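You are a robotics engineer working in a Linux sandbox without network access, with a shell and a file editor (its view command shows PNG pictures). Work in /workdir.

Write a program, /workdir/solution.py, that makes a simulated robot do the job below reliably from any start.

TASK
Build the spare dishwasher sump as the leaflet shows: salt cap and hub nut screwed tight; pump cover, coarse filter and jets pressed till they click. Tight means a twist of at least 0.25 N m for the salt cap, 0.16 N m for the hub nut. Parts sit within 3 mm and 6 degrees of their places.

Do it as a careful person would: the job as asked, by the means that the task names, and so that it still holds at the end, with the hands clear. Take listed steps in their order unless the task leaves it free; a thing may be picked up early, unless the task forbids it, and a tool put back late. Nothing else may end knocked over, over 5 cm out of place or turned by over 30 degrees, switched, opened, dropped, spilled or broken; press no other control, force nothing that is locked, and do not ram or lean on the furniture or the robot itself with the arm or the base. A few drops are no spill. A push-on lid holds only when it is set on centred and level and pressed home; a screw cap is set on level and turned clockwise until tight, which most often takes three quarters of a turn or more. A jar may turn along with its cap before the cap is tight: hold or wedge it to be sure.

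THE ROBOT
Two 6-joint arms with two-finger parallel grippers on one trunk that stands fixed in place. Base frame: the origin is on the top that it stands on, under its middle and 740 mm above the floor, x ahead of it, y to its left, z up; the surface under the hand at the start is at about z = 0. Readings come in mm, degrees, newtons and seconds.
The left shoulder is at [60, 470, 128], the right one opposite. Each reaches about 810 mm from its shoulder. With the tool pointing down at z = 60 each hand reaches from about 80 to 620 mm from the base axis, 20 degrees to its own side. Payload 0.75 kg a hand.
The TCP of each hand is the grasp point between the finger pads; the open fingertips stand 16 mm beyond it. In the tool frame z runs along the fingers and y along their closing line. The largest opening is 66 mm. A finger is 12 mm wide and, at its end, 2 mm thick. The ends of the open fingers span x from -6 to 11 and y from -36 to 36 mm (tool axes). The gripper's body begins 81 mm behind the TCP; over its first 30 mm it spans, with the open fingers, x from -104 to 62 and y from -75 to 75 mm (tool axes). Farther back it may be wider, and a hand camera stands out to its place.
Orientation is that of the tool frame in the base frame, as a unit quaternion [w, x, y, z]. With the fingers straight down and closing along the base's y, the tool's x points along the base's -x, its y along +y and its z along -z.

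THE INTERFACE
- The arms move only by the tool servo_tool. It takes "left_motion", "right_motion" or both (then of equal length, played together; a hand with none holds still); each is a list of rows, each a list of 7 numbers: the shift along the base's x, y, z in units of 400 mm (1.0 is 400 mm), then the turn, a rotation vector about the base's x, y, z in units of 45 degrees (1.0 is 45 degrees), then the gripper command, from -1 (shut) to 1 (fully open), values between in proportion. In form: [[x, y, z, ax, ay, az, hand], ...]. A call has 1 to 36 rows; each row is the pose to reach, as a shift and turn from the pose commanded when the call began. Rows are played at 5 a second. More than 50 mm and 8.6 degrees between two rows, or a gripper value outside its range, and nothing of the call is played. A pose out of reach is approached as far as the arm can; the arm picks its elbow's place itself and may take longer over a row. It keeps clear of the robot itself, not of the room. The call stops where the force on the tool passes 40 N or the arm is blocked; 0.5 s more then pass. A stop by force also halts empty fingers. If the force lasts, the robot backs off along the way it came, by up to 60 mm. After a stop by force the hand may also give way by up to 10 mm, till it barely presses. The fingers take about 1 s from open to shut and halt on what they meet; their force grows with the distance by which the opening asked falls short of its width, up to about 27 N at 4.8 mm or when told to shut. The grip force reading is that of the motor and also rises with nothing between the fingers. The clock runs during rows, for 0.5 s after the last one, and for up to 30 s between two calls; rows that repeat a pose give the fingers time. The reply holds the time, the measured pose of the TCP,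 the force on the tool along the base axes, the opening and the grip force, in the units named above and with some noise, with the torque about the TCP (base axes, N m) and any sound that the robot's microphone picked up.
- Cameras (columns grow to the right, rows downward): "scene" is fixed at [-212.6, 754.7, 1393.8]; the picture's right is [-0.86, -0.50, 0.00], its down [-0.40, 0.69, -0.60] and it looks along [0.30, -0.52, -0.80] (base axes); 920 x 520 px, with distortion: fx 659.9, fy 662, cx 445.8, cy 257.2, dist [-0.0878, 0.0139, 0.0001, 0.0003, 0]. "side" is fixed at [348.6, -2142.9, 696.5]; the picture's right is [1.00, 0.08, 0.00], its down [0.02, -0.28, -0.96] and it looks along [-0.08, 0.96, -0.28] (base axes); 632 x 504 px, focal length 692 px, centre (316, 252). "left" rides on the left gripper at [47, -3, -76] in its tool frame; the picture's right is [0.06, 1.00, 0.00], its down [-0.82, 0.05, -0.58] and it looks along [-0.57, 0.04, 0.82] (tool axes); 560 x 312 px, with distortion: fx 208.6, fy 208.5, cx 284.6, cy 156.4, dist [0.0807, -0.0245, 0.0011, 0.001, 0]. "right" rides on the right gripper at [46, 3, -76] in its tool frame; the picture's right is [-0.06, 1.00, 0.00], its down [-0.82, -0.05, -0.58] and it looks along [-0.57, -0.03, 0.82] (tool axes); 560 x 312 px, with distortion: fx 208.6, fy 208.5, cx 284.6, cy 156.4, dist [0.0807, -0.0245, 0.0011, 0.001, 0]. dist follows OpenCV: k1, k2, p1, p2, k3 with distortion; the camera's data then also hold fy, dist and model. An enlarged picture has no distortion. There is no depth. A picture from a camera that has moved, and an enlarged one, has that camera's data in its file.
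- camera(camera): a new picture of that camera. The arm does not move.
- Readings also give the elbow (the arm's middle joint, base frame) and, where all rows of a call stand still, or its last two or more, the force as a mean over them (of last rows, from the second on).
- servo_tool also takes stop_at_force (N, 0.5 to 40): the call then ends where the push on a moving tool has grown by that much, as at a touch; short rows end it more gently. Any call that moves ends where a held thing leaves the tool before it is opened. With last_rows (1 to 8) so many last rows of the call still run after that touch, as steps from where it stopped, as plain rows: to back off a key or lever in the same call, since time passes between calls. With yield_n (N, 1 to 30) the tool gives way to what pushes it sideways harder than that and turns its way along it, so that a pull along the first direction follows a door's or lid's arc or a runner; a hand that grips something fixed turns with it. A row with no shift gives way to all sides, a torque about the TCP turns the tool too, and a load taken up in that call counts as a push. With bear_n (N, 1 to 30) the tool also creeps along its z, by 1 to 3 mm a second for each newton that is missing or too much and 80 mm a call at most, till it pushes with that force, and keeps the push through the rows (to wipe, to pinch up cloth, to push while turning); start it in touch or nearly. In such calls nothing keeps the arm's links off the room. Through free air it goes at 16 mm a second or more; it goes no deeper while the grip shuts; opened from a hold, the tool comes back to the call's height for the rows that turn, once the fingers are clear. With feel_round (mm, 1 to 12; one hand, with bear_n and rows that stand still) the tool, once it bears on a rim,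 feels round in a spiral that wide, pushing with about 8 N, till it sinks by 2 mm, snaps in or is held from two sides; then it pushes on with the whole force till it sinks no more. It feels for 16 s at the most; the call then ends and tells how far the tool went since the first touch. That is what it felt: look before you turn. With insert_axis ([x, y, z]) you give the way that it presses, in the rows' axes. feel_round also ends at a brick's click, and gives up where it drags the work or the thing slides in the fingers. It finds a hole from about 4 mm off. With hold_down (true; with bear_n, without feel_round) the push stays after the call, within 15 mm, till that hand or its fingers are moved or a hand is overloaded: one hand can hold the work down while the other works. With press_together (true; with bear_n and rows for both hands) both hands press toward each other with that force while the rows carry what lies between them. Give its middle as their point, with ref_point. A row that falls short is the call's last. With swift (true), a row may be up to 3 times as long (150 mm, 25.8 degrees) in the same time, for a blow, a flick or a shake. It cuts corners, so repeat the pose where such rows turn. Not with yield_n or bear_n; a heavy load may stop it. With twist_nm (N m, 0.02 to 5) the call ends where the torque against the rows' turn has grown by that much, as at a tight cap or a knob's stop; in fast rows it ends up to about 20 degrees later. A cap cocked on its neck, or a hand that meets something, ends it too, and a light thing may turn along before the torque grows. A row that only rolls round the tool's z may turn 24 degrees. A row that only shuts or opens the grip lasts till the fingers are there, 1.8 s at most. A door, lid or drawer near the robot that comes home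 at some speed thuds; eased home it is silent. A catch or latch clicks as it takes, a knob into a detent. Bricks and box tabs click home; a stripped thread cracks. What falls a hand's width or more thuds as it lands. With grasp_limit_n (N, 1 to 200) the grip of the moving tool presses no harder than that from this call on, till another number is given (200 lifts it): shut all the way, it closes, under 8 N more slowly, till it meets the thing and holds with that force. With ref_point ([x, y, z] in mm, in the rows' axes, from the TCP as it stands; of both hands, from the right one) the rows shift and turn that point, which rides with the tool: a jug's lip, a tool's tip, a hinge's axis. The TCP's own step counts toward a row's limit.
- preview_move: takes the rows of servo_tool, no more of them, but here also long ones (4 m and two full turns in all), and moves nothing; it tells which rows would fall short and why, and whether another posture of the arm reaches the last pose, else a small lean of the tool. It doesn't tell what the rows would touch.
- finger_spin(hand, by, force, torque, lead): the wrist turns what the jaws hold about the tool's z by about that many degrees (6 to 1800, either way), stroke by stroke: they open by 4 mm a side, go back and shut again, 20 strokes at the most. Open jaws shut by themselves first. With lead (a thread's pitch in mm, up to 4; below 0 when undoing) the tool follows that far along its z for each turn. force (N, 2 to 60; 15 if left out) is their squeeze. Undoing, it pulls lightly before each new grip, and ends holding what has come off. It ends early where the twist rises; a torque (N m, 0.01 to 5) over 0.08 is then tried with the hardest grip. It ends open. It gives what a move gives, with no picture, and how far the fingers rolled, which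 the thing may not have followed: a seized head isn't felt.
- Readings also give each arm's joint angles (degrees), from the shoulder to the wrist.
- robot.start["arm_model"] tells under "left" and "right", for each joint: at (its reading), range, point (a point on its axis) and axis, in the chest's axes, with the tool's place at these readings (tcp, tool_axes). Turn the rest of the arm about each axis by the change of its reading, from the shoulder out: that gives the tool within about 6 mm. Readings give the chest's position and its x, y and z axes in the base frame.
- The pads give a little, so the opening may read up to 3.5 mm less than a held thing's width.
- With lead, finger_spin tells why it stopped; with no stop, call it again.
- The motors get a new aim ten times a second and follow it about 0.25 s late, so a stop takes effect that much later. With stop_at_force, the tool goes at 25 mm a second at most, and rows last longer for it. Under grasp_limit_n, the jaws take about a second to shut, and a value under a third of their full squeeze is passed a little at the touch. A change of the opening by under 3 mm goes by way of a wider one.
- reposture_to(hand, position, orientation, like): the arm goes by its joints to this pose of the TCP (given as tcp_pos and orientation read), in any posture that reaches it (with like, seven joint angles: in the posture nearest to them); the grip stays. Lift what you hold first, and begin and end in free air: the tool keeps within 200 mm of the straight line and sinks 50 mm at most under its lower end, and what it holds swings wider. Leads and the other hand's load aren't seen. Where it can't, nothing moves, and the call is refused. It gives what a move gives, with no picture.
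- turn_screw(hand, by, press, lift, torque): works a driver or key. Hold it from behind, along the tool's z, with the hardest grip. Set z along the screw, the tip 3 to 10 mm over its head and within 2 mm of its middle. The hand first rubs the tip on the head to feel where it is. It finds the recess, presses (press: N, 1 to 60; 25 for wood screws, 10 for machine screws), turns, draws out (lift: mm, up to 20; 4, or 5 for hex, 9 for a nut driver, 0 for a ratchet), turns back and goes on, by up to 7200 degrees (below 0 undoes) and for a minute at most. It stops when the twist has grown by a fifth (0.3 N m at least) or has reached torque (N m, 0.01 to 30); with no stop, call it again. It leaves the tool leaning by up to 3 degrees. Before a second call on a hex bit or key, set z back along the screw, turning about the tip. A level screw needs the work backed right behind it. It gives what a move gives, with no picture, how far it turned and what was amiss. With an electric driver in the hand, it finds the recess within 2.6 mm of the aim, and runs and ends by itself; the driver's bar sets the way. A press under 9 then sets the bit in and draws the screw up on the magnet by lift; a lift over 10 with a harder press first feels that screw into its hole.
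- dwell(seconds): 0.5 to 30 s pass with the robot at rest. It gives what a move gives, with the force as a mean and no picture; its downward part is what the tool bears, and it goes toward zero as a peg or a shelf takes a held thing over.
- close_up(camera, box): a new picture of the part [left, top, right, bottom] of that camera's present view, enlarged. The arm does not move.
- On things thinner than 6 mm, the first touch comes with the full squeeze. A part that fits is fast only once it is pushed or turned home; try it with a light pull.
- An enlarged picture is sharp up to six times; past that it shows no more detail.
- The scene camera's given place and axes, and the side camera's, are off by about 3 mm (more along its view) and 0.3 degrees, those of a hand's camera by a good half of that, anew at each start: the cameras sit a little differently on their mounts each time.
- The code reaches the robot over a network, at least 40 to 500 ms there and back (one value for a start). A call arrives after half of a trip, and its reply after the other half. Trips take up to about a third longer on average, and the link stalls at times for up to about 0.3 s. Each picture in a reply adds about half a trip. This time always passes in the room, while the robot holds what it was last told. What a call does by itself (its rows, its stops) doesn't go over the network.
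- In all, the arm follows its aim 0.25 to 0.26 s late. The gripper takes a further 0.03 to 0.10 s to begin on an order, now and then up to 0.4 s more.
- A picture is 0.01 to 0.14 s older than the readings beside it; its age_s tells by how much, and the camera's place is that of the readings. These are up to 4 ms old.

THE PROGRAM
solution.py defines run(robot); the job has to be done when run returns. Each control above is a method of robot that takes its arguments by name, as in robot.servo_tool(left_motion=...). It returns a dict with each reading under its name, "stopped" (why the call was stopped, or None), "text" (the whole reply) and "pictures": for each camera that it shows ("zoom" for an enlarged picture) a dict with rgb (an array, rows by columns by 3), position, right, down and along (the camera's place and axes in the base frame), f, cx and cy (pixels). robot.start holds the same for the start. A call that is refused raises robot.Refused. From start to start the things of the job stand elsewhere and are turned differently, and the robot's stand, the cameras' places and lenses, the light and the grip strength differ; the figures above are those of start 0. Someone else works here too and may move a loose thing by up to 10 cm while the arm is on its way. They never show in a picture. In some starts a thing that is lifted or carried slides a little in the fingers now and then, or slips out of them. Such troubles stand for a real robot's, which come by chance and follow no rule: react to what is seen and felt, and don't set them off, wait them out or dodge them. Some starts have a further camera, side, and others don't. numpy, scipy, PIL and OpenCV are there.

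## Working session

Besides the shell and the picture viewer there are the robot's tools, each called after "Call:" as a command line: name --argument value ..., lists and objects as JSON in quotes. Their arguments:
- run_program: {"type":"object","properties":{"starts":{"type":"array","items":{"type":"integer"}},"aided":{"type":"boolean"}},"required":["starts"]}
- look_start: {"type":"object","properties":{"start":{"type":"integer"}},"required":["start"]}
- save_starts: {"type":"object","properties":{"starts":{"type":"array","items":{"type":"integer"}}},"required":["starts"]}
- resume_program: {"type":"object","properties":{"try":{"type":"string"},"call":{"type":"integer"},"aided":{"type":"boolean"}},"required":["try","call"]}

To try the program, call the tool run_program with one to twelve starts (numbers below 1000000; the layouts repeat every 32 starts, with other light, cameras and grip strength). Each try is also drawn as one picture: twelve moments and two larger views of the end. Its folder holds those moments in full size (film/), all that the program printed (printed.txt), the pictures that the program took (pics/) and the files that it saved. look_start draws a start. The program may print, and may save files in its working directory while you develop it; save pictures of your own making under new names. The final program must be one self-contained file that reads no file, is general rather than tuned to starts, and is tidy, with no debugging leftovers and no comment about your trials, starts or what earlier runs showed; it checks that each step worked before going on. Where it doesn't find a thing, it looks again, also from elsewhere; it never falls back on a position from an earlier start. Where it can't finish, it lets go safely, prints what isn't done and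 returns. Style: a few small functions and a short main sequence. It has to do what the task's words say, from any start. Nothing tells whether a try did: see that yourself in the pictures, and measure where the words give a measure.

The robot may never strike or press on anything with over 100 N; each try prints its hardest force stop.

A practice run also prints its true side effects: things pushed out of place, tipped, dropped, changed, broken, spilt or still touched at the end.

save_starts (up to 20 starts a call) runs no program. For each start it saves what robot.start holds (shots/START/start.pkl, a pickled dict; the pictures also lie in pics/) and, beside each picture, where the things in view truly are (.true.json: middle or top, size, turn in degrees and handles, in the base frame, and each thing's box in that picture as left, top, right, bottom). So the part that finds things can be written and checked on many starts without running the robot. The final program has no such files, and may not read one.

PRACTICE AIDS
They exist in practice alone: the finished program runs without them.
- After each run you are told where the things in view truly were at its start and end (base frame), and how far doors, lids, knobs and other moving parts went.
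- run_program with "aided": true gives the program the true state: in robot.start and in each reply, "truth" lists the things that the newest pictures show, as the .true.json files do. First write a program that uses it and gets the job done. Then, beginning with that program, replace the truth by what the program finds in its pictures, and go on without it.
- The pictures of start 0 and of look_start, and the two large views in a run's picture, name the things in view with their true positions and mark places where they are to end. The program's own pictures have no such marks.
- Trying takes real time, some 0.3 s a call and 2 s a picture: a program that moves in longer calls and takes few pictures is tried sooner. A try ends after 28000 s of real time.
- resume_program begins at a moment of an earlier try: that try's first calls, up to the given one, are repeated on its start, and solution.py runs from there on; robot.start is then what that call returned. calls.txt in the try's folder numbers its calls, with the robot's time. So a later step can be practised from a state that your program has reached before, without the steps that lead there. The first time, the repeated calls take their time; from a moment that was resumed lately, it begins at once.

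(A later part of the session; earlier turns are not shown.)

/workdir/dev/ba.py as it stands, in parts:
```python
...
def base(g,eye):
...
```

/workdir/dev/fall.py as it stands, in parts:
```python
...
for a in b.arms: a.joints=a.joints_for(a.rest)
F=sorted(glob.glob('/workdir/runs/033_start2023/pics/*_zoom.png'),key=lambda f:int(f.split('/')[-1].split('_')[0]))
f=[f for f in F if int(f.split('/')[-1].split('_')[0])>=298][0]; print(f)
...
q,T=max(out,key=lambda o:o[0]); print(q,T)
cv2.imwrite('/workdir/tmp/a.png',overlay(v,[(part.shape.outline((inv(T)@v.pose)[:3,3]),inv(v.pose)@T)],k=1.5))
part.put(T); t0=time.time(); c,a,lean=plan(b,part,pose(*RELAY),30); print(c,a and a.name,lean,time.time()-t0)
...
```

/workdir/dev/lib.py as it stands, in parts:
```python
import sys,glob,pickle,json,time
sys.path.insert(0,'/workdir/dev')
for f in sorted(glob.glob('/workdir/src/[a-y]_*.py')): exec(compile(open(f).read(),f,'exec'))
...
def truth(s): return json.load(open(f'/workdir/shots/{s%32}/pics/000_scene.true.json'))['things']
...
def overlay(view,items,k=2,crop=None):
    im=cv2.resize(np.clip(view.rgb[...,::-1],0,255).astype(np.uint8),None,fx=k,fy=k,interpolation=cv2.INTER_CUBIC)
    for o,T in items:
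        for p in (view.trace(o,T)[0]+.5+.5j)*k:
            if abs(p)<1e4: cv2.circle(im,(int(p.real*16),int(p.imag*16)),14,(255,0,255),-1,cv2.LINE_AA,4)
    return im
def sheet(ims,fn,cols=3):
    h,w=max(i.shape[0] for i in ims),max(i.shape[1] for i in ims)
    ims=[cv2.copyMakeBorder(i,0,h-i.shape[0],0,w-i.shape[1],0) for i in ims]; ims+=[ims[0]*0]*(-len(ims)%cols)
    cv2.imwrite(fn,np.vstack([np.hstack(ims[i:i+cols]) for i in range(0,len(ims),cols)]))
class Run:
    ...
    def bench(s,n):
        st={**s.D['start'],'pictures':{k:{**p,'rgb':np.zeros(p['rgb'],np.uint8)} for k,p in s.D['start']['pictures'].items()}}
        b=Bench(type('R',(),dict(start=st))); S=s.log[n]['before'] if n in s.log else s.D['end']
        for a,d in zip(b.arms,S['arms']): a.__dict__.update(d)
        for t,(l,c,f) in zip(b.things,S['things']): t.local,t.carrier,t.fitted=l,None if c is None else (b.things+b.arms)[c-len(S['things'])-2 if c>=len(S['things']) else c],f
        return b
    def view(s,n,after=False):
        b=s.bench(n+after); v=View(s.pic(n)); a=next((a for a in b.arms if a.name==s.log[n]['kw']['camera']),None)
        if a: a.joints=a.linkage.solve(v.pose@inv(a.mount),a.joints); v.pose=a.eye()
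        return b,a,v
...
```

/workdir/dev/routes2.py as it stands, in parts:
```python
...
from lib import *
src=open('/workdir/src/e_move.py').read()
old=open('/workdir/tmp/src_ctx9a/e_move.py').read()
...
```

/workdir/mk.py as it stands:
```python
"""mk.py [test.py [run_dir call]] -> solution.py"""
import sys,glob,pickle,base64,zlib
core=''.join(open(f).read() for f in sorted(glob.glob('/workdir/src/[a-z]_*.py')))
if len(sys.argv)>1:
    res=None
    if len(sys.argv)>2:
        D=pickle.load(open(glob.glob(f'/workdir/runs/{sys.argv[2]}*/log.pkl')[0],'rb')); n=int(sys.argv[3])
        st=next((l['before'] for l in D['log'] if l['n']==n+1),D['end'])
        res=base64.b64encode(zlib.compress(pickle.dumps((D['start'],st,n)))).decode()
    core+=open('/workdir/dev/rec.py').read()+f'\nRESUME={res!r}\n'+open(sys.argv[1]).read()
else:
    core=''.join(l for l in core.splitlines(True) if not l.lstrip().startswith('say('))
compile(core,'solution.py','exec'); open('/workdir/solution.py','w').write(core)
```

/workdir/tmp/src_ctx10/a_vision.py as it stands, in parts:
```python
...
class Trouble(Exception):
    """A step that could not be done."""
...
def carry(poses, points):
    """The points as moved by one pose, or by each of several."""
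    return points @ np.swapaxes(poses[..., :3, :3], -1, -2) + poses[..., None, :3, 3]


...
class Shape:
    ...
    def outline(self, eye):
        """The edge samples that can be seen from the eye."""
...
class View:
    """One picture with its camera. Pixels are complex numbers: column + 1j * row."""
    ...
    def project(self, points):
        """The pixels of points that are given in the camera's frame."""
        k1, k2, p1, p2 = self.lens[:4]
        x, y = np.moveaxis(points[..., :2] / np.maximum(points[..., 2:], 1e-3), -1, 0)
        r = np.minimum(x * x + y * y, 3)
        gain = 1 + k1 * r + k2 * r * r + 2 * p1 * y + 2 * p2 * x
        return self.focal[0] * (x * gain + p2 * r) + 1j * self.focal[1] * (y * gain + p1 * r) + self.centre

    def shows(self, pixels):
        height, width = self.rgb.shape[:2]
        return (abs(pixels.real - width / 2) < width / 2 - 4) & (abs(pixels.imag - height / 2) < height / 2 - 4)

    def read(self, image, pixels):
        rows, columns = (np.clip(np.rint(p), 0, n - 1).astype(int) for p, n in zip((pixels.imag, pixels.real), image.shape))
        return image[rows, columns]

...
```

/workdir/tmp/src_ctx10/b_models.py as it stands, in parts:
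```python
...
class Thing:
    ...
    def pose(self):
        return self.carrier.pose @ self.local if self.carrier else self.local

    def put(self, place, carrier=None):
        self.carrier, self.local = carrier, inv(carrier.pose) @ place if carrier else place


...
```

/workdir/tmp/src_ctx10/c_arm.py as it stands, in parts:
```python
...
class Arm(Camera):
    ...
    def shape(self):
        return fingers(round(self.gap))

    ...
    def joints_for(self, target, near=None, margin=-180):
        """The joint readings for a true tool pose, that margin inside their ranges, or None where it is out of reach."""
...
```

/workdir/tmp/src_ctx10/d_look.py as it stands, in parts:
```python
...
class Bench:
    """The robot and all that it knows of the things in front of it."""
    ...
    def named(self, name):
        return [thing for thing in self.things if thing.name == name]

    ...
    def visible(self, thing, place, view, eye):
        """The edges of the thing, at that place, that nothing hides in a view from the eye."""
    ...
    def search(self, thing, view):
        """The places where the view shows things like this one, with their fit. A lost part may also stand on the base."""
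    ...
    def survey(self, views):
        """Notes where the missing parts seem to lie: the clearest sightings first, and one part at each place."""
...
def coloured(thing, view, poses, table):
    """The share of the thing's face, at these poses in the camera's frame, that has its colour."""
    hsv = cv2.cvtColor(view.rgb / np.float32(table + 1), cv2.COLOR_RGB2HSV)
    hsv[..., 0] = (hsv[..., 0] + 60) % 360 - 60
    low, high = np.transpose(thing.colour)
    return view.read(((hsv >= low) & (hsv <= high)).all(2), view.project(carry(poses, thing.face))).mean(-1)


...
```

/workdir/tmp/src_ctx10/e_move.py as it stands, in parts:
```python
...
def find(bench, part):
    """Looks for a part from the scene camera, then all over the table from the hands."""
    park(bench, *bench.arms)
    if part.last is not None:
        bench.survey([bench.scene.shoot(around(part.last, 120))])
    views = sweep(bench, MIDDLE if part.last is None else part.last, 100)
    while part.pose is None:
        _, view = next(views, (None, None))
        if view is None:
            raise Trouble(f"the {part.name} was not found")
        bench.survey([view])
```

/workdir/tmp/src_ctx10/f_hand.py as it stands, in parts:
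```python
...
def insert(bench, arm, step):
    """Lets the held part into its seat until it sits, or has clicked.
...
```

```bash
cd /workdir; ls runs/048_start2034/pics | head -60; ls runs/048_start2034/pics | wc -l; sed -n 1,112p src/b_models.py
```

```text
000_left.json
000_left.png
000_right.json
000_right.png
000_scene.json
000_scene.png
000_side.json
000_side.png
007_zoom.json
007_zoom.png
008_zoom.json
008_zoom.png
009_zoom.json
009_zoom.png
013_left.json
013_left.png
017_left.json
017_left.png
020_left.json
020_left.png
024_left.json
024_left.png
030_right.json
030_right.png
034_right.json
034_right.png
037_right.json
037_right.png
041_right.json
041_right.png
047_zoom.json
047_zoom.png
050_zoom.json
050_zoom.png
052_zoom.json
052_zoom.png
055_zoom.json
055_zoom.png
061_zoom.json
061_zoom.png
066_zoom.json
066_zoom.png
069_zoom.json
069_zoom.png
076_zoom.json
076_zoom.png
078_zoom.json
078_zoom.png
084_zoom.json
084_zoom.png
086_zoom.json
086_zoom.png
089_zoom.json
089_zoom.png
095_zoom.json
095_zoom.png
097_zoom.json
097_zoom.png
099_zoom.json
099_zoom.png
374


# ---------------------------------------------------------------- the parts

PUMP, FILTER, NECK = (-46, -75), (-20, 85), (44, -95)      # on the base, from its spindle
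MIDDLE = 300, -100, 0                                       # of the table
RELAY = 195, 0, 0                                           # a spot that both hands reach well
PEGS = -120, -85, -50, 50, 85, 120                          # along the spray arm
BLADE = [(11, -135), (17, 0), (11, 135), (-11, 135), (-17, 0), (-11, -135)]

# Colours, relative to the table's: the ranges of hue, saturation and value.
ANY = -99, 999
WHITE, GREY, DARK = (ANY, (0, 0.28), (0.95, 9)), (ANY, (0, 0.35), ANY), (ANY, (0, 0.35), (0, 0.82))
RED, ORANGE, YELLOW = ((-20, 10), (0.25, 1), ANY), ((8, 33), (0.35, 1), ANY), ((32, 60), (0.28, 1), ANY)
GREEN, BLUE = ((115, 175), (0.28, 1), ANY), ((198, 240), (0.35, 1), ANY)


def deck_edges(eye):
    """The base's dark rim, its two wells and its label."""
    outer = border(rectangle(-85, 85, -145, 145), 42, 1, 24)
    foot, top = (border(rectangle(-79, 79, -139, 139), z, -1, 24) for z in (40, 42))
    far = [np.cross(rows[:, 3:6], eye - rows[:, :3])[:, 2] > 0 for rows in (outer, foot)]
    return np.vstack([outer[far[0]], foot[far[1]], top[~far[1]], circle(*PUMP, 40, 21.5, 1),
                      circle(*FILTER, 40, 26.8, 1), border(rectangle(44, 70, 45, 105), 40, -1, 6)])


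class Hold(typing.NamedTuple):
    """A place to grip a part: its width, the fingertips' height, how far along the part it lies, and the jaws' turn."""
    width: float
    height: float
    along: float = 0
    turn: float = 0


class Thing:
    """A part. It lies on the table or rides on a carrier: the base, the spray arm or a hand.

    Its colour shows on the circle face (radius, height). Of its holds, the first is the usual one. A tall part has a
    side: its pose when it has fallen over.
    """

    def __init__(self, name, shape, colour=None, face=(1, 0), *holds, twist=0, side=None, place=None):
        self.name, self.shape, self.colour, self.twist, self.side = name, shape, colour, twist, side
        self.holds = [Hold(*hold) for hold in holds]
        self.hold = self.holds[0] if holds else None
        self.face = circle(0, 0, face[1], face[0])[::3, :3]
        self.round = not shape.blocks
        self.carrier, self.local, self.fitted = None, place, not holds
        self.sureness, self.misses, self.last = 0, [], None

    @property
    def pose(self):
        return self.carrier.pose @ self.local if self.carrier else self.local

    def put(self, place, carrier=None):
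        self.carrier, self.local = carrier, inv(carrier.pose) @ place if carrier else place


def kit():
    """The base and its parts, the large ones first."""
    base = Shape((0, 15, 40, 81.8), (0, 7, 40, 118.8), (0, 5, 40, 131.8), (18, 22.3, 40, 61.8, *NECK), edges=deck_edges,
                 blocks=[prism(rectangle(-85, 85, -145, 145), 0, 40)], holes=[(*PUMP, 21.5), (*FILTER, 26.8)])
    spray = Shape((8, 22, 0, 17), *[(0, 4, 14, 24, 0, y) for y in PEGS], blocks=[prism(BLADE, 0, 14)],
                  edges=lambda eye: np.vstack([border(BLADE, z) for z in (0, 14)]))
    cover = Shape((0, 20.5, 0, 8), (0, 25, 8, 11.2), (0, 11, 11, 25.6), (0, 9.2, 11, 27.3))
    jet = Shape((1.4, 8, 0, 16))
    return [
        Thing("base", base, DARK, (11, 70)),
        Thing("spray arm", spray, GREY, (15, 17), (44, 4, 0, 90), (8, 16, 50)),
        Thing("flat sieve", Shape((27, 52, 0, 1.5), (27, 30, 0, 16)), GREY, (42, 1.5), (60, 5)),
        Thing("salt cap", Shape((0, 28, 0, 18.7), (0, 26.4, 0, 20.3)), GREEN, (16, 20), (56, 6), twist=0.25),
        Thing("salt seal", Shape((22.8, 28, 0, 8)), RED, (25.5, 7), (56, 2)),
        Thing("pump cover", cover, YELLOW, (18, 11), (22, 14)),
        Thing("fine filter", Shape((22.3, 26, 3, 50), (0, 26, 0, 3.6)), WHITE, (24, 49), (52, 36),
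              side=pose(-25, 0, 26, ry=90)),
        Thing("coarse filter", Shape((0, 21.5, 0, 46), (16, 26, 46, 49), (16, 20, 49, 64)), DARK, (18, 60), (40, 55),
              side=pose(-32, 0, 21.4, ry=84.4)),
        Thing("pump impeller", Shape((3.5, 18, 0, 2), (3.5, 7.5, 0, 28)), WHITE, (5.5, 28), (15, 19)),
        Thing("hub nut", Shape((0, 16, 0, 18.2), (0, 13.9, 0, 20.3)), DARK, (9, 20), (32, 6), twist=0.16),
        Thing("thrust ring", Shape((7.6, 16, 0, 9)), YELLOW, (12, 9), (32, 2)),
        Thing("hub washer", Shape((7.5, 14, 0, 8)), WHITE, (11, 8), (28, 2)),
        *[Thing("blue jet", jet, BLUE, (4.5, 15), (16, 5)) for _ in range(4)],
        *[Thing("orange jet", jet, ORANGE, (4.5, 15), (16, 5)) for _ in range(2)]]


def keep_out():
    """The zones that the hands stay out of: the robot's own stands, the leaflet and the neighbouring kit."""
    leaflet = [(x, y, z) for x, z in ((497, 0), (643, 260), (700, 0)) for y in (-305, 115)]
    zones = [Shape((0, 108, 0, 20, 60, y), (0, 80, 0, 300, 60, y)) for y in (-470, 470)]
    zones += [Shape((0, 55, 0, 700)), Shape(blocks=[leaflet]), Shape(blocks=[prism(rectangle(200, 285, 268, 340), 0, 105)]),
              Shape(blocks=[prism(rectangle(260, 460, 310, 700), 0, 150)])]
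    return [Thing("zone", shape, place=np.eye(4)) for shape in zones]


HAND = Shape(blocks=[prism(rectangle(-20, 20, -80, 80), -105, -76), prism(rectangle(20, 64, -22, 22), -95, -68),
                     prism(rectangle(-116, 40, -26, 26), -145, -95)])


@functools.cache
def fingers(gap):
    """The fingers, that far apart, in the tool frame."""
    blade = (16, -2.2, 8, 2), (-24, -9, 20, 16), (-76, -31, 32, 28)
    slide = (-49, -20, 28, 42), (-76, -31, 32, 46)
    return Shape(blocks=[[(x, side * (gap / 2 + y), z) for z, *xs, thick in sections for x in xs for y in (0, thick)]
                         for side in (-1, 1) for sections in (blade, slide)])


def finger_edges(gap):
    """The fingers' outline as the hand's camera sees it."""
    corners = (13.5, 6.1, -6.1), (8, 0.3, 15.9), (8, 0, 15.9), (-2.2, 0, 15.9), (-9, 0, -24.1)
    return np.vstack([line(*[(x, side * (gap / 2 + y), z) for x, y, z in corners[first:first + 2]], side, count)
                      for side in (-1, 1) for first, count in ((0, 10), (2, 8), (3, 16))])
```

View /workdir/runs/048_start2034/film.png

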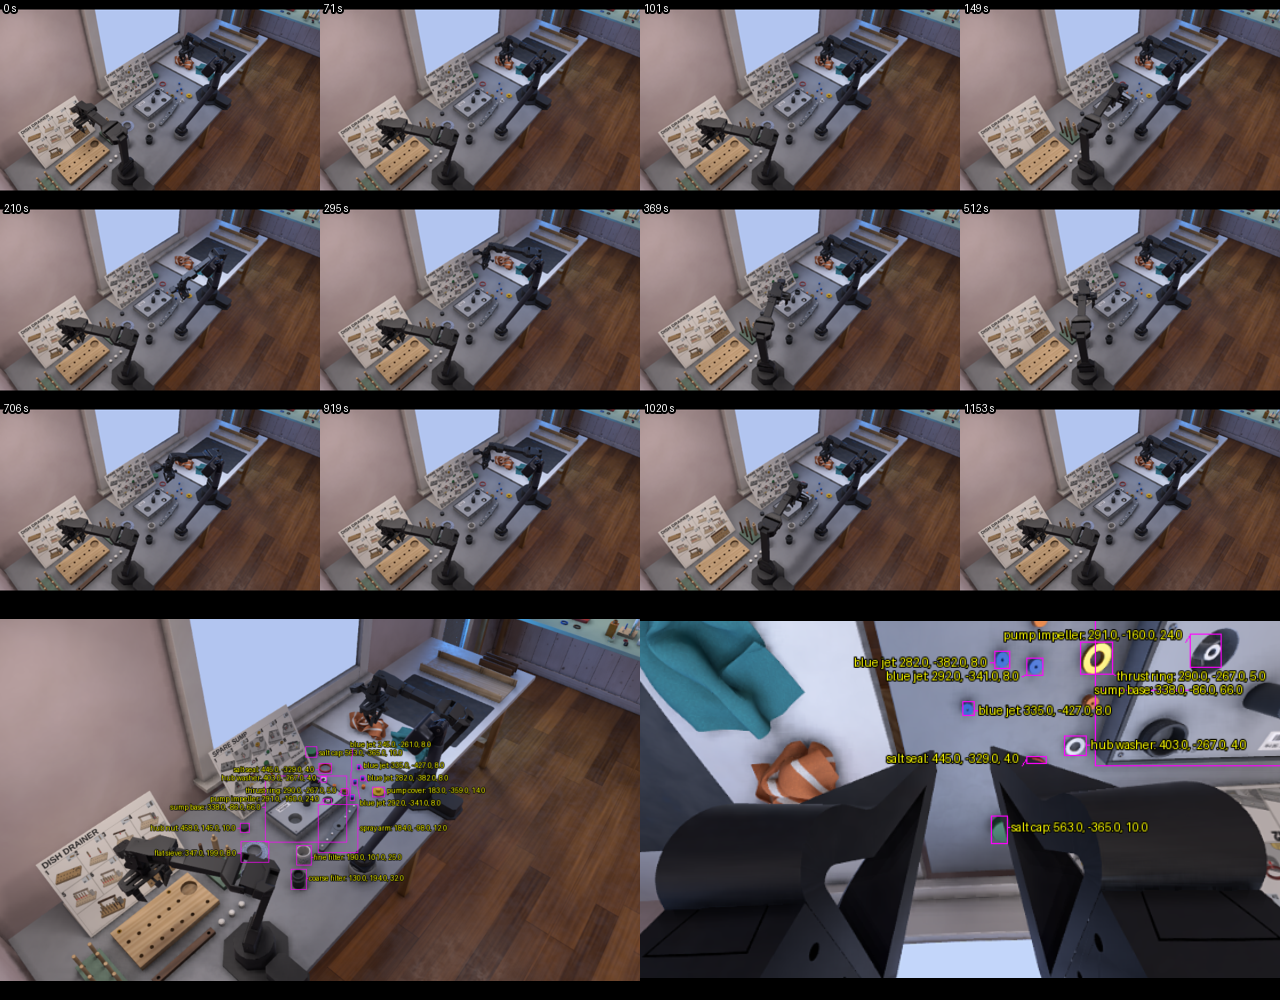

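```bash
cd /workdir && cat > dev/cover2034.py <<'EOF'
import sys; sys.path.insert(0,'/workdir/dev')
from lib import *
D='/workdir/runs/048_start2034/pics/'
def pic(n):
    f=D+n; p=json.load(open(f+'.json')); p['rgb']=cv2.imread(f+'.png')[...,::-1]; return p
st=pickle.load(open('/workdir/shots/18/start.pkl','rb'))
b=Bench(type('R',(),dict(start=st)))
for a in b.arms: a.joints=a.joints_for(a.rest)
views=[View(pic(f'00{i}_zoom')) for i in (7,8,9)]
s=[x for v in views for x in b.search(b.base,v)]; b.base.put(max(s,key=lambda x:x[0])[1]); print(b.base.pose[:3,3])
cover=b.named('pump cover')[0]
for v in views: print('cover',[(round(q,2),p[:3,3]) for q,p in b.search(cover,v)])
b.survey(views)
for t in b.things:
    if t.name!='zone': print(t.name, None if t.pose is None else t.pose[:3,3], round(t.sureness,2))
v=views[1]; T=pose(183,-359,0); cam=inv(v.pose)
px=v.project(carry(cam@T,cover.face)); print(v.read(v.rgb,px).round())
spots = np.mgrid[30:660:3, -520:400:3, 0:1].reshape(3, -1).T.astype(float); m=v.project(carry(cam,spots)); table=np.median(v.read(v.rgb,m[v.shows(m)]),0); print(table)
hsv = cv2.cvtColor(v.rgb / np.float32(table + 1), cv2.COLOR_RGB2HSV); print(v.read(hsv,px))
cv2.imwrite('/workdir/tmp/a.png',overlay(v,[(t.shape.outline((inv(t.pose)@v.pose)[:3,3]),cam@t.pose) for t in b.things if t.pose is not None and t.name!='zone'],k=1.4))
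EOF
python3 dev/cover2034.py
```

```text
[336.67 -81.16   0.  ]
cover [(np.float64(0.81), array([ 179.78, -352.25,    0.  ]))]
cover [(np.float64(0.81), array([ 179.67, -352.01,    0.  ]))]
cover [(np.float64(0.78), array([ 179.82, -352.45,    0.  ]))]
base [336.67 -81.16   0.  ] 0
spray arm [181.97 -92.95   0.  ] 0.6
flat sieve [344.29 203.6    0.  ] 0.44
salt cap [ 558.48 -358.92    0.  ] 0.56
salt seal [ 441.09 -322.39    0.  ] 0.94
pump cover None 0
fine filter [ 183.77 -360.41    0.  ] 0.92
coarse filter [128.02 197.45   0.  ] 0.71
pump impeller [ 188.45 -268.31    0.  ] 0.72
hub nut [455.08 148.18   0.  ] 0.78
thrust ring [ 287.14 -260.64    0.  ] 0.83
hub washer [ 399.47 -260.99    0.  ] 0.8
blue jet [ 288.58 -334.46    0.  ] 0.88
blue jet [ 278.41 -375.15    0.  ] 0.88
blue jet [ 242.19 -255.17    0.  ] 0.86
blue jet [ 331.86 -420.16    0.  ] 0.85
orange jet [ 243.   -334.79    0.  ] 0.91
orange jet [ 336.58 -256.      0.  ] 0.89
[[184. 156.  62.]
 [187. 156.  54.]
 [176. 147.  52.]
 [155. 128.  42.]
 [105.  81.  17.]
 [104.  83.  23.]
 [111.  90.  33.]
 [138. 112.  48.]
 [163. 136.  52.]
 [179. 150.  60.]
 [165. 149. 101.]
 [118. 122. 134.]
 [159. 149. 113.]
 [132. 131. 124.]
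 [175. 156.  91.]]
[108.66 114.42 132.14]
[[43.82  0.72  1.68]
 [43.63  0.76  1.71]
 [43.47  0.76  1.61]
 [43.34  0.78  1.42]
 [41.28  0.87  0.96]
 [41.98  0.82  0.95]
 [42.15  0.76  1.01]
 [40.85  0.71  1.26]
 [43.14  0.74  1.48]
 [43.32  0.73  1.63]
 [42.51  0.5   1.51]
 [43.66  0.07  1.08]
 [44.7   0.41  1.45]
 [45.12  0.23  1.2 ]
 [43.97  0.57  1.6 ]]
```

View /workdir/runs/048_start2034/pics/008_zoom.png

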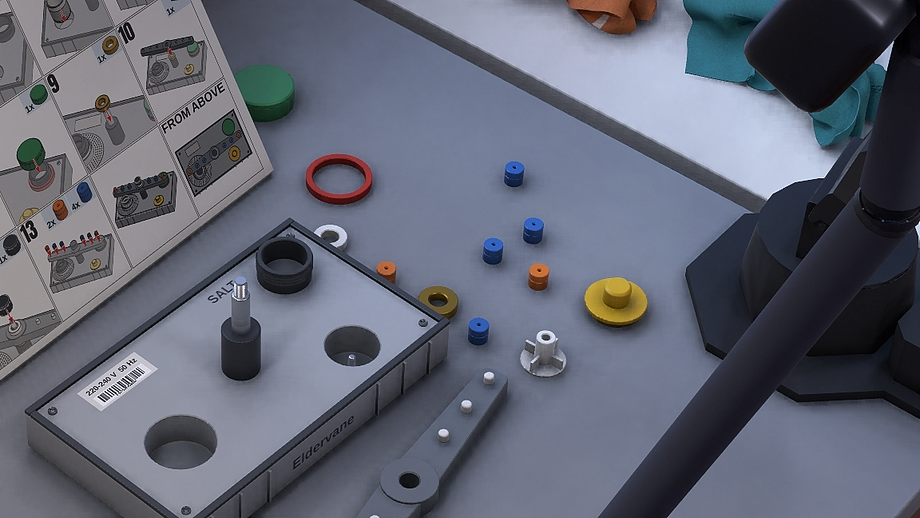

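```bash
cd /workdir && cat > dev/cover2034b.py <<'EOF'
exec(open('/workdir/dev/cover2034.py').read().split("cover=b.named")[0])
ff=b.named('fine filter')[0]; ims=[]
for v in views:
    r=b.search(ff,v)
    for q,p in r: print(round(q,2),p[:3,3],len(b.visible(ff,p,v,v.pose)),len(ff.shape.outline((inv(p)@v.pose)[:3,3])))
    print()
    ims.append(overlay(v,[(b.visible(ff,p,v,v.pose),inv(v.pose)@p) for q,p in r],k=1))
sheet(ims,'/workdir/tmp/a.png',2)
EOF
python3 dev/cover2034b.py; ls dev shots | head -150 | tr '\n' ' '; nproc
```

```text
[336.67 -81.16   0.  ]
0.68 [187.53 105.57   0.  ] 230 230
0.57 [ 443.43 -324.41    0.  ] 154 218
0.41 [ 184.47 -359.98    0.  ] 218 218

0.4 [ 184.65 -359.46    0.  ] 218 218
0.39 [ 443.26 -324.2     0.  ] 218 218

0.92 [ 183.77 -360.41    0.  ] 80 218
0.62 [187.72 105.36   0.  ] 230 230

dev: ba.py bias.py cams.py cover2034.py cover2034b.py creep.py desc.py descfit.py ed.py fall.py fall2.py fall_hand.py first.py fits.py from1.py geo.py holds.py jets.py kin.py lib.py mock.py plot.py prep.py push.py rec.py refit.py routes.py routes2.py rz.py stat.py steps.py surv.py tight.py trace.py  shots: 0 1 10 1000 1001 1002 1003 1004 1005 1006 1007 1008 1009 1010 1011 1012 1013 1014 1015 1016 1017 1018 1019 1020 1021 1022 1023 1024 1025 1026 1027 1028 1029 1030 1031 1032 1033 1034 1035 1036 1037 1038 1039 1040 1041 1042 1043 1044 1045 1046 1047 1048 1049 1050 1051 1052 1053 1054 1055 1056 1057 1058 1059 1060 1061 1062 1063 1064 1065 1066 1067 1068 1069 1070 1071 1072 1073 1074 1075 1076 1077 1078 1079 11 12 13 14 15 16 17 18 19 2 20 2022 2023 2026 21 22 23 24 25 26 27 28 29 3 30 31 4 5 6 7 2
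```

View /workdir/tmp/a.png

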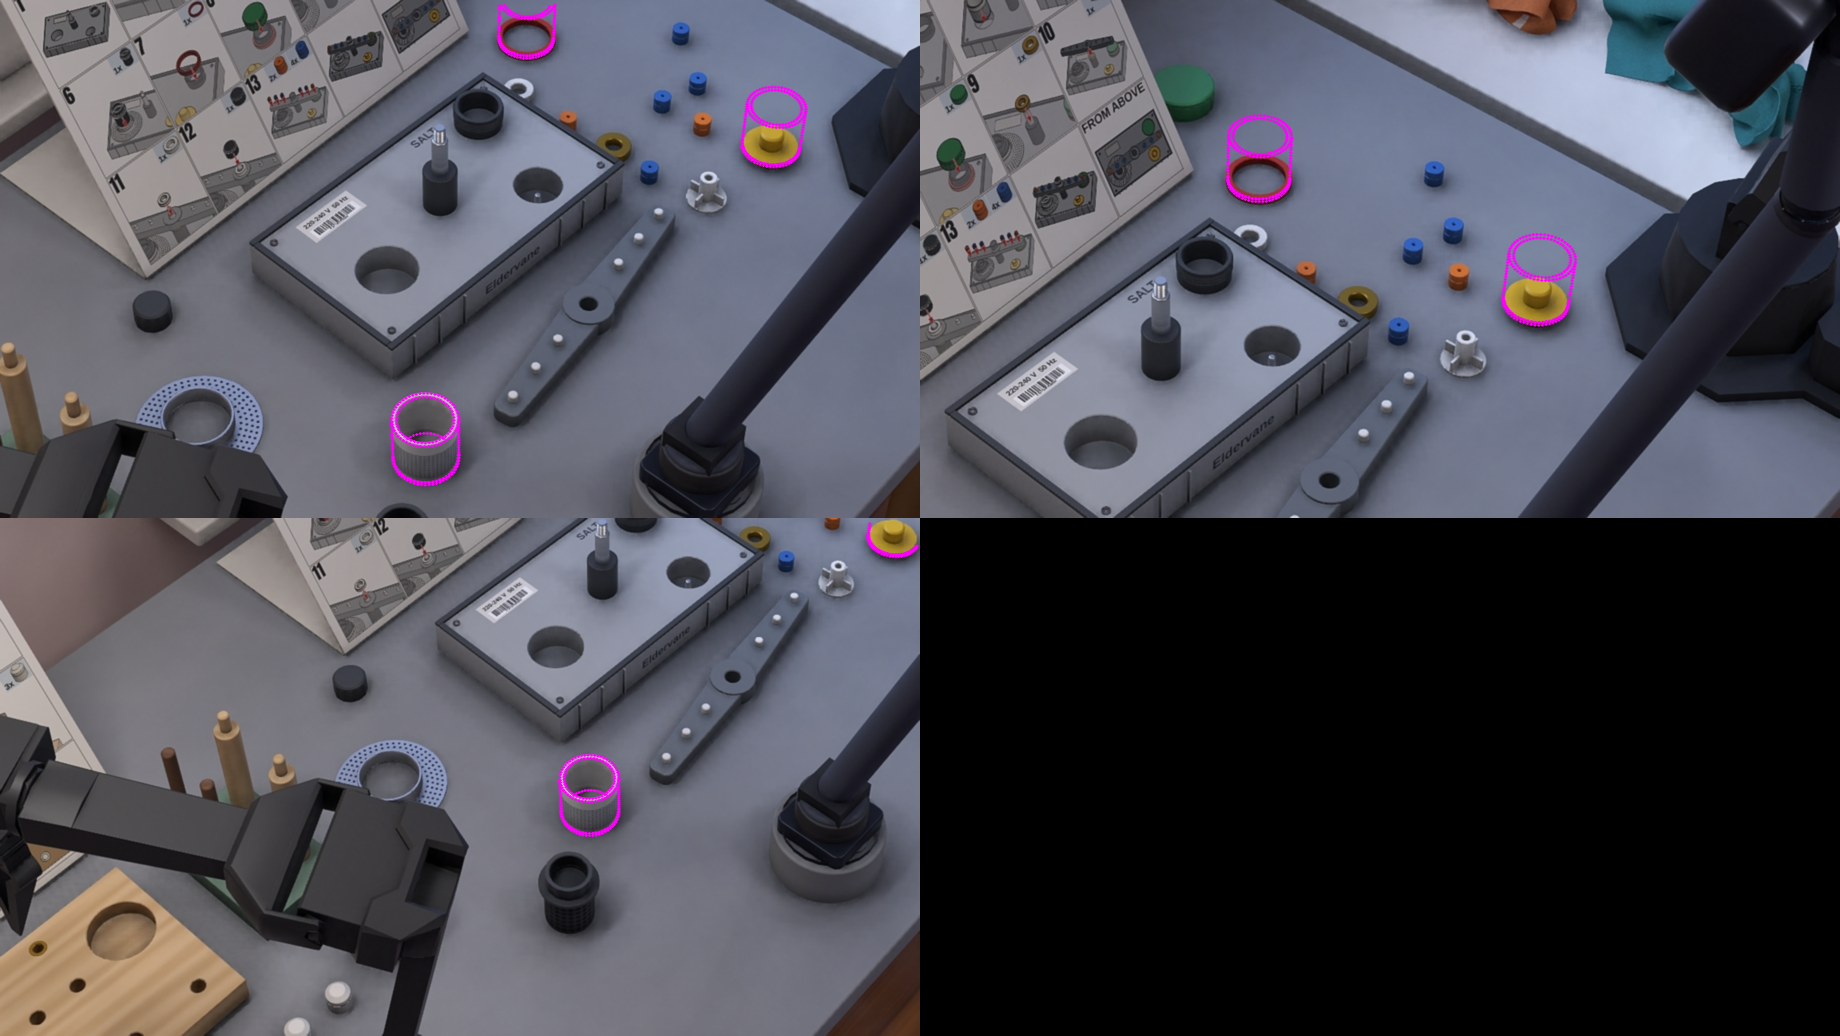

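```bash
cd /workdir && python3 - <<'EOF'
import re
def sub(f,a,b):
    s=open(f).read(); assert s.count(a)==1,(f,a,s.count(a)); open(f,'w').write(s.replace(a,b))
sub('src/d_look.py','''    """The share of the thing's face, at these poses in the camera's frame, that has its colour."""''','''    """The share of the thing's face, at these poses in the camera's frame, that the view shows in its colour."""''')
sub('src/d_look.py','''    low, high = np.transpose(thing.colour)
    return view.read(((hsv >= low) & (hsv <= high)).all(2), view.project(carry(poses, thing.face))).mean(-1)
''','''    (low, high), pixels = np.transpose(thing.colour), view.project(carry(poses, thing.face))
    return (view.read(((hsv >= low) & (hsv <= high)).all(2), pixels) & view.shows(pixels)).mean(-1)
''')
sub('src/e_move.py','''        if view is None:
            raise Trouble(f"the {part.name} was not found")
''','''        if view is None:
            for other in bench.things:      # it may have been mistaken for one of them
                other.sureness = min(other.sureness, 0.6)
            raise Trouble(f"the {part.name} was not found")
''')
EOF
cat > dev/surv2.py <<'EOF'
import os; os.environ['OMP_NUM_THREADS']=os.environ['OPENBLAS_NUM_THREADS']='1'
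import sys; sys.path.insert(0,'/workdir/dev')
from lib import *
cv2.setNumThreads(1)
for D in sys.argv[1:]:
    s=int(D.split('start')[-1]); 
    def pic(f):
        p=json.load(open(f[:-3]+'json')); p['rgb']=cv2.imread(f)[...,::-1]; return p
    F=sorted(glob.glob(D+'/pics/*_zoom.png'),key=lambda f:int(f.split('/')[-1].split('_')[0]))[:3]
    if len(F)<3: continue
    b=Bench(type('R',(),dict(start=pickle.load(open(f'/workdir/shots/{s%32}/start.pkl','rb')))))
    for a in b.arms: a.joints=a.joints_for(a.rest)
    views=[View(pic(f)) for f in F]; t0=time.time()
    S=[x for v in views for x in b.search(b.base,v)]
    if not S: print(s,'no base'); continue
    b.base.put(max(S,key=lambda x:x[0])[1]); b.survey(views)
    T=truth(s); bad=[]
    for t in b.things[1:]:
        if t.name=='zone': continue
        if t.pose is None: bad.append((t.name,'missing')); continue
        d=[norm(np.array(x['centre'][:2])-t.pose[:2,3]) for x in T if x['name']==t.name]
        if d and min(d)>20: bad.append((t.name,t.pose[:2,3].round().tolist(),round(float(t.sureness),2)))
    print(s,bad,round(time.time()-t0),flush=True)
EOF
python3 -c "
import json;print([(t['name'],t['centre']) for t in json.load(open('/workdir/shots/18/pics/000_scene.true.json'))['things']][:3])"
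(timeout 280 python3 dev/surv2.py runs/048_start* > tmp/s1.txt 2>&1 &) ; timeout 280 python3 dev/surv2.py runs/043_start* runs/033_start201[2-5] > tmp/s2.txt 2>&1; sleep 3; cat tmp/s1.txt tmp/s2.txt
```

```text
[('sump base', [339.0, -86.0, 66.0]), ('pump impeller', [191.0, -274.0, 14.0]), ('fine filter', [190.0, 101.0, 25.0])]
2034 [] 65
2035 [('salt cap', [496.0, -396.0], 0.86), ('salt seal', [443.0, -306.0], 0.95), ('thrust ring', [299.0, -305.0], 0.88), ('hub washer', [357.0, -297.0], 0.75), ('blue jet', [278.0, -370.0], 0.89), ('blue jet', [318.0, -367.0], 0.88)] 53
2036 [] 61
2037 [] 57
2024 [] 68
2025 [] 57
2026 [] 57
2027 [] 48
2028 [] 42
```

```bash
cd /workdir && pkill -f surv2.py; python3 mk.py && cp solution.py tmp/final_d.py && cp -r src tmp/src_ctx10b && diff tmp/final_c.py tmp/final_d.py; awk 'length>130' solution.py
```

```text
686c686
<     """The share of the thing's face, at these poses in the camera's frame, that has its colour."""
---
>     """The share of the thing's face, at these poses in the camera's frame, that the view shows in its colour."""
689,690c689,690
<     low, high = np.transpose(thing.colour)
<     return view.read(((hsv >= low) & (hsv <= high)).all(2), view.project(carry(poses, thing.face))).mean(-1)
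---
>     (low, high), pixels = np.transpose(thing.colour), view.project(carry(poses, thing.face))
>     return (view.read(((hsv >= low) & (hsv <= high)).all(2), pixels) & view.shows(pixels)).mean(-1)
846a847,848
>             for other in bench.things:      # it may have been mistaken for one of them
>                 other.sureness = min(other.sureness, 0.6)
```

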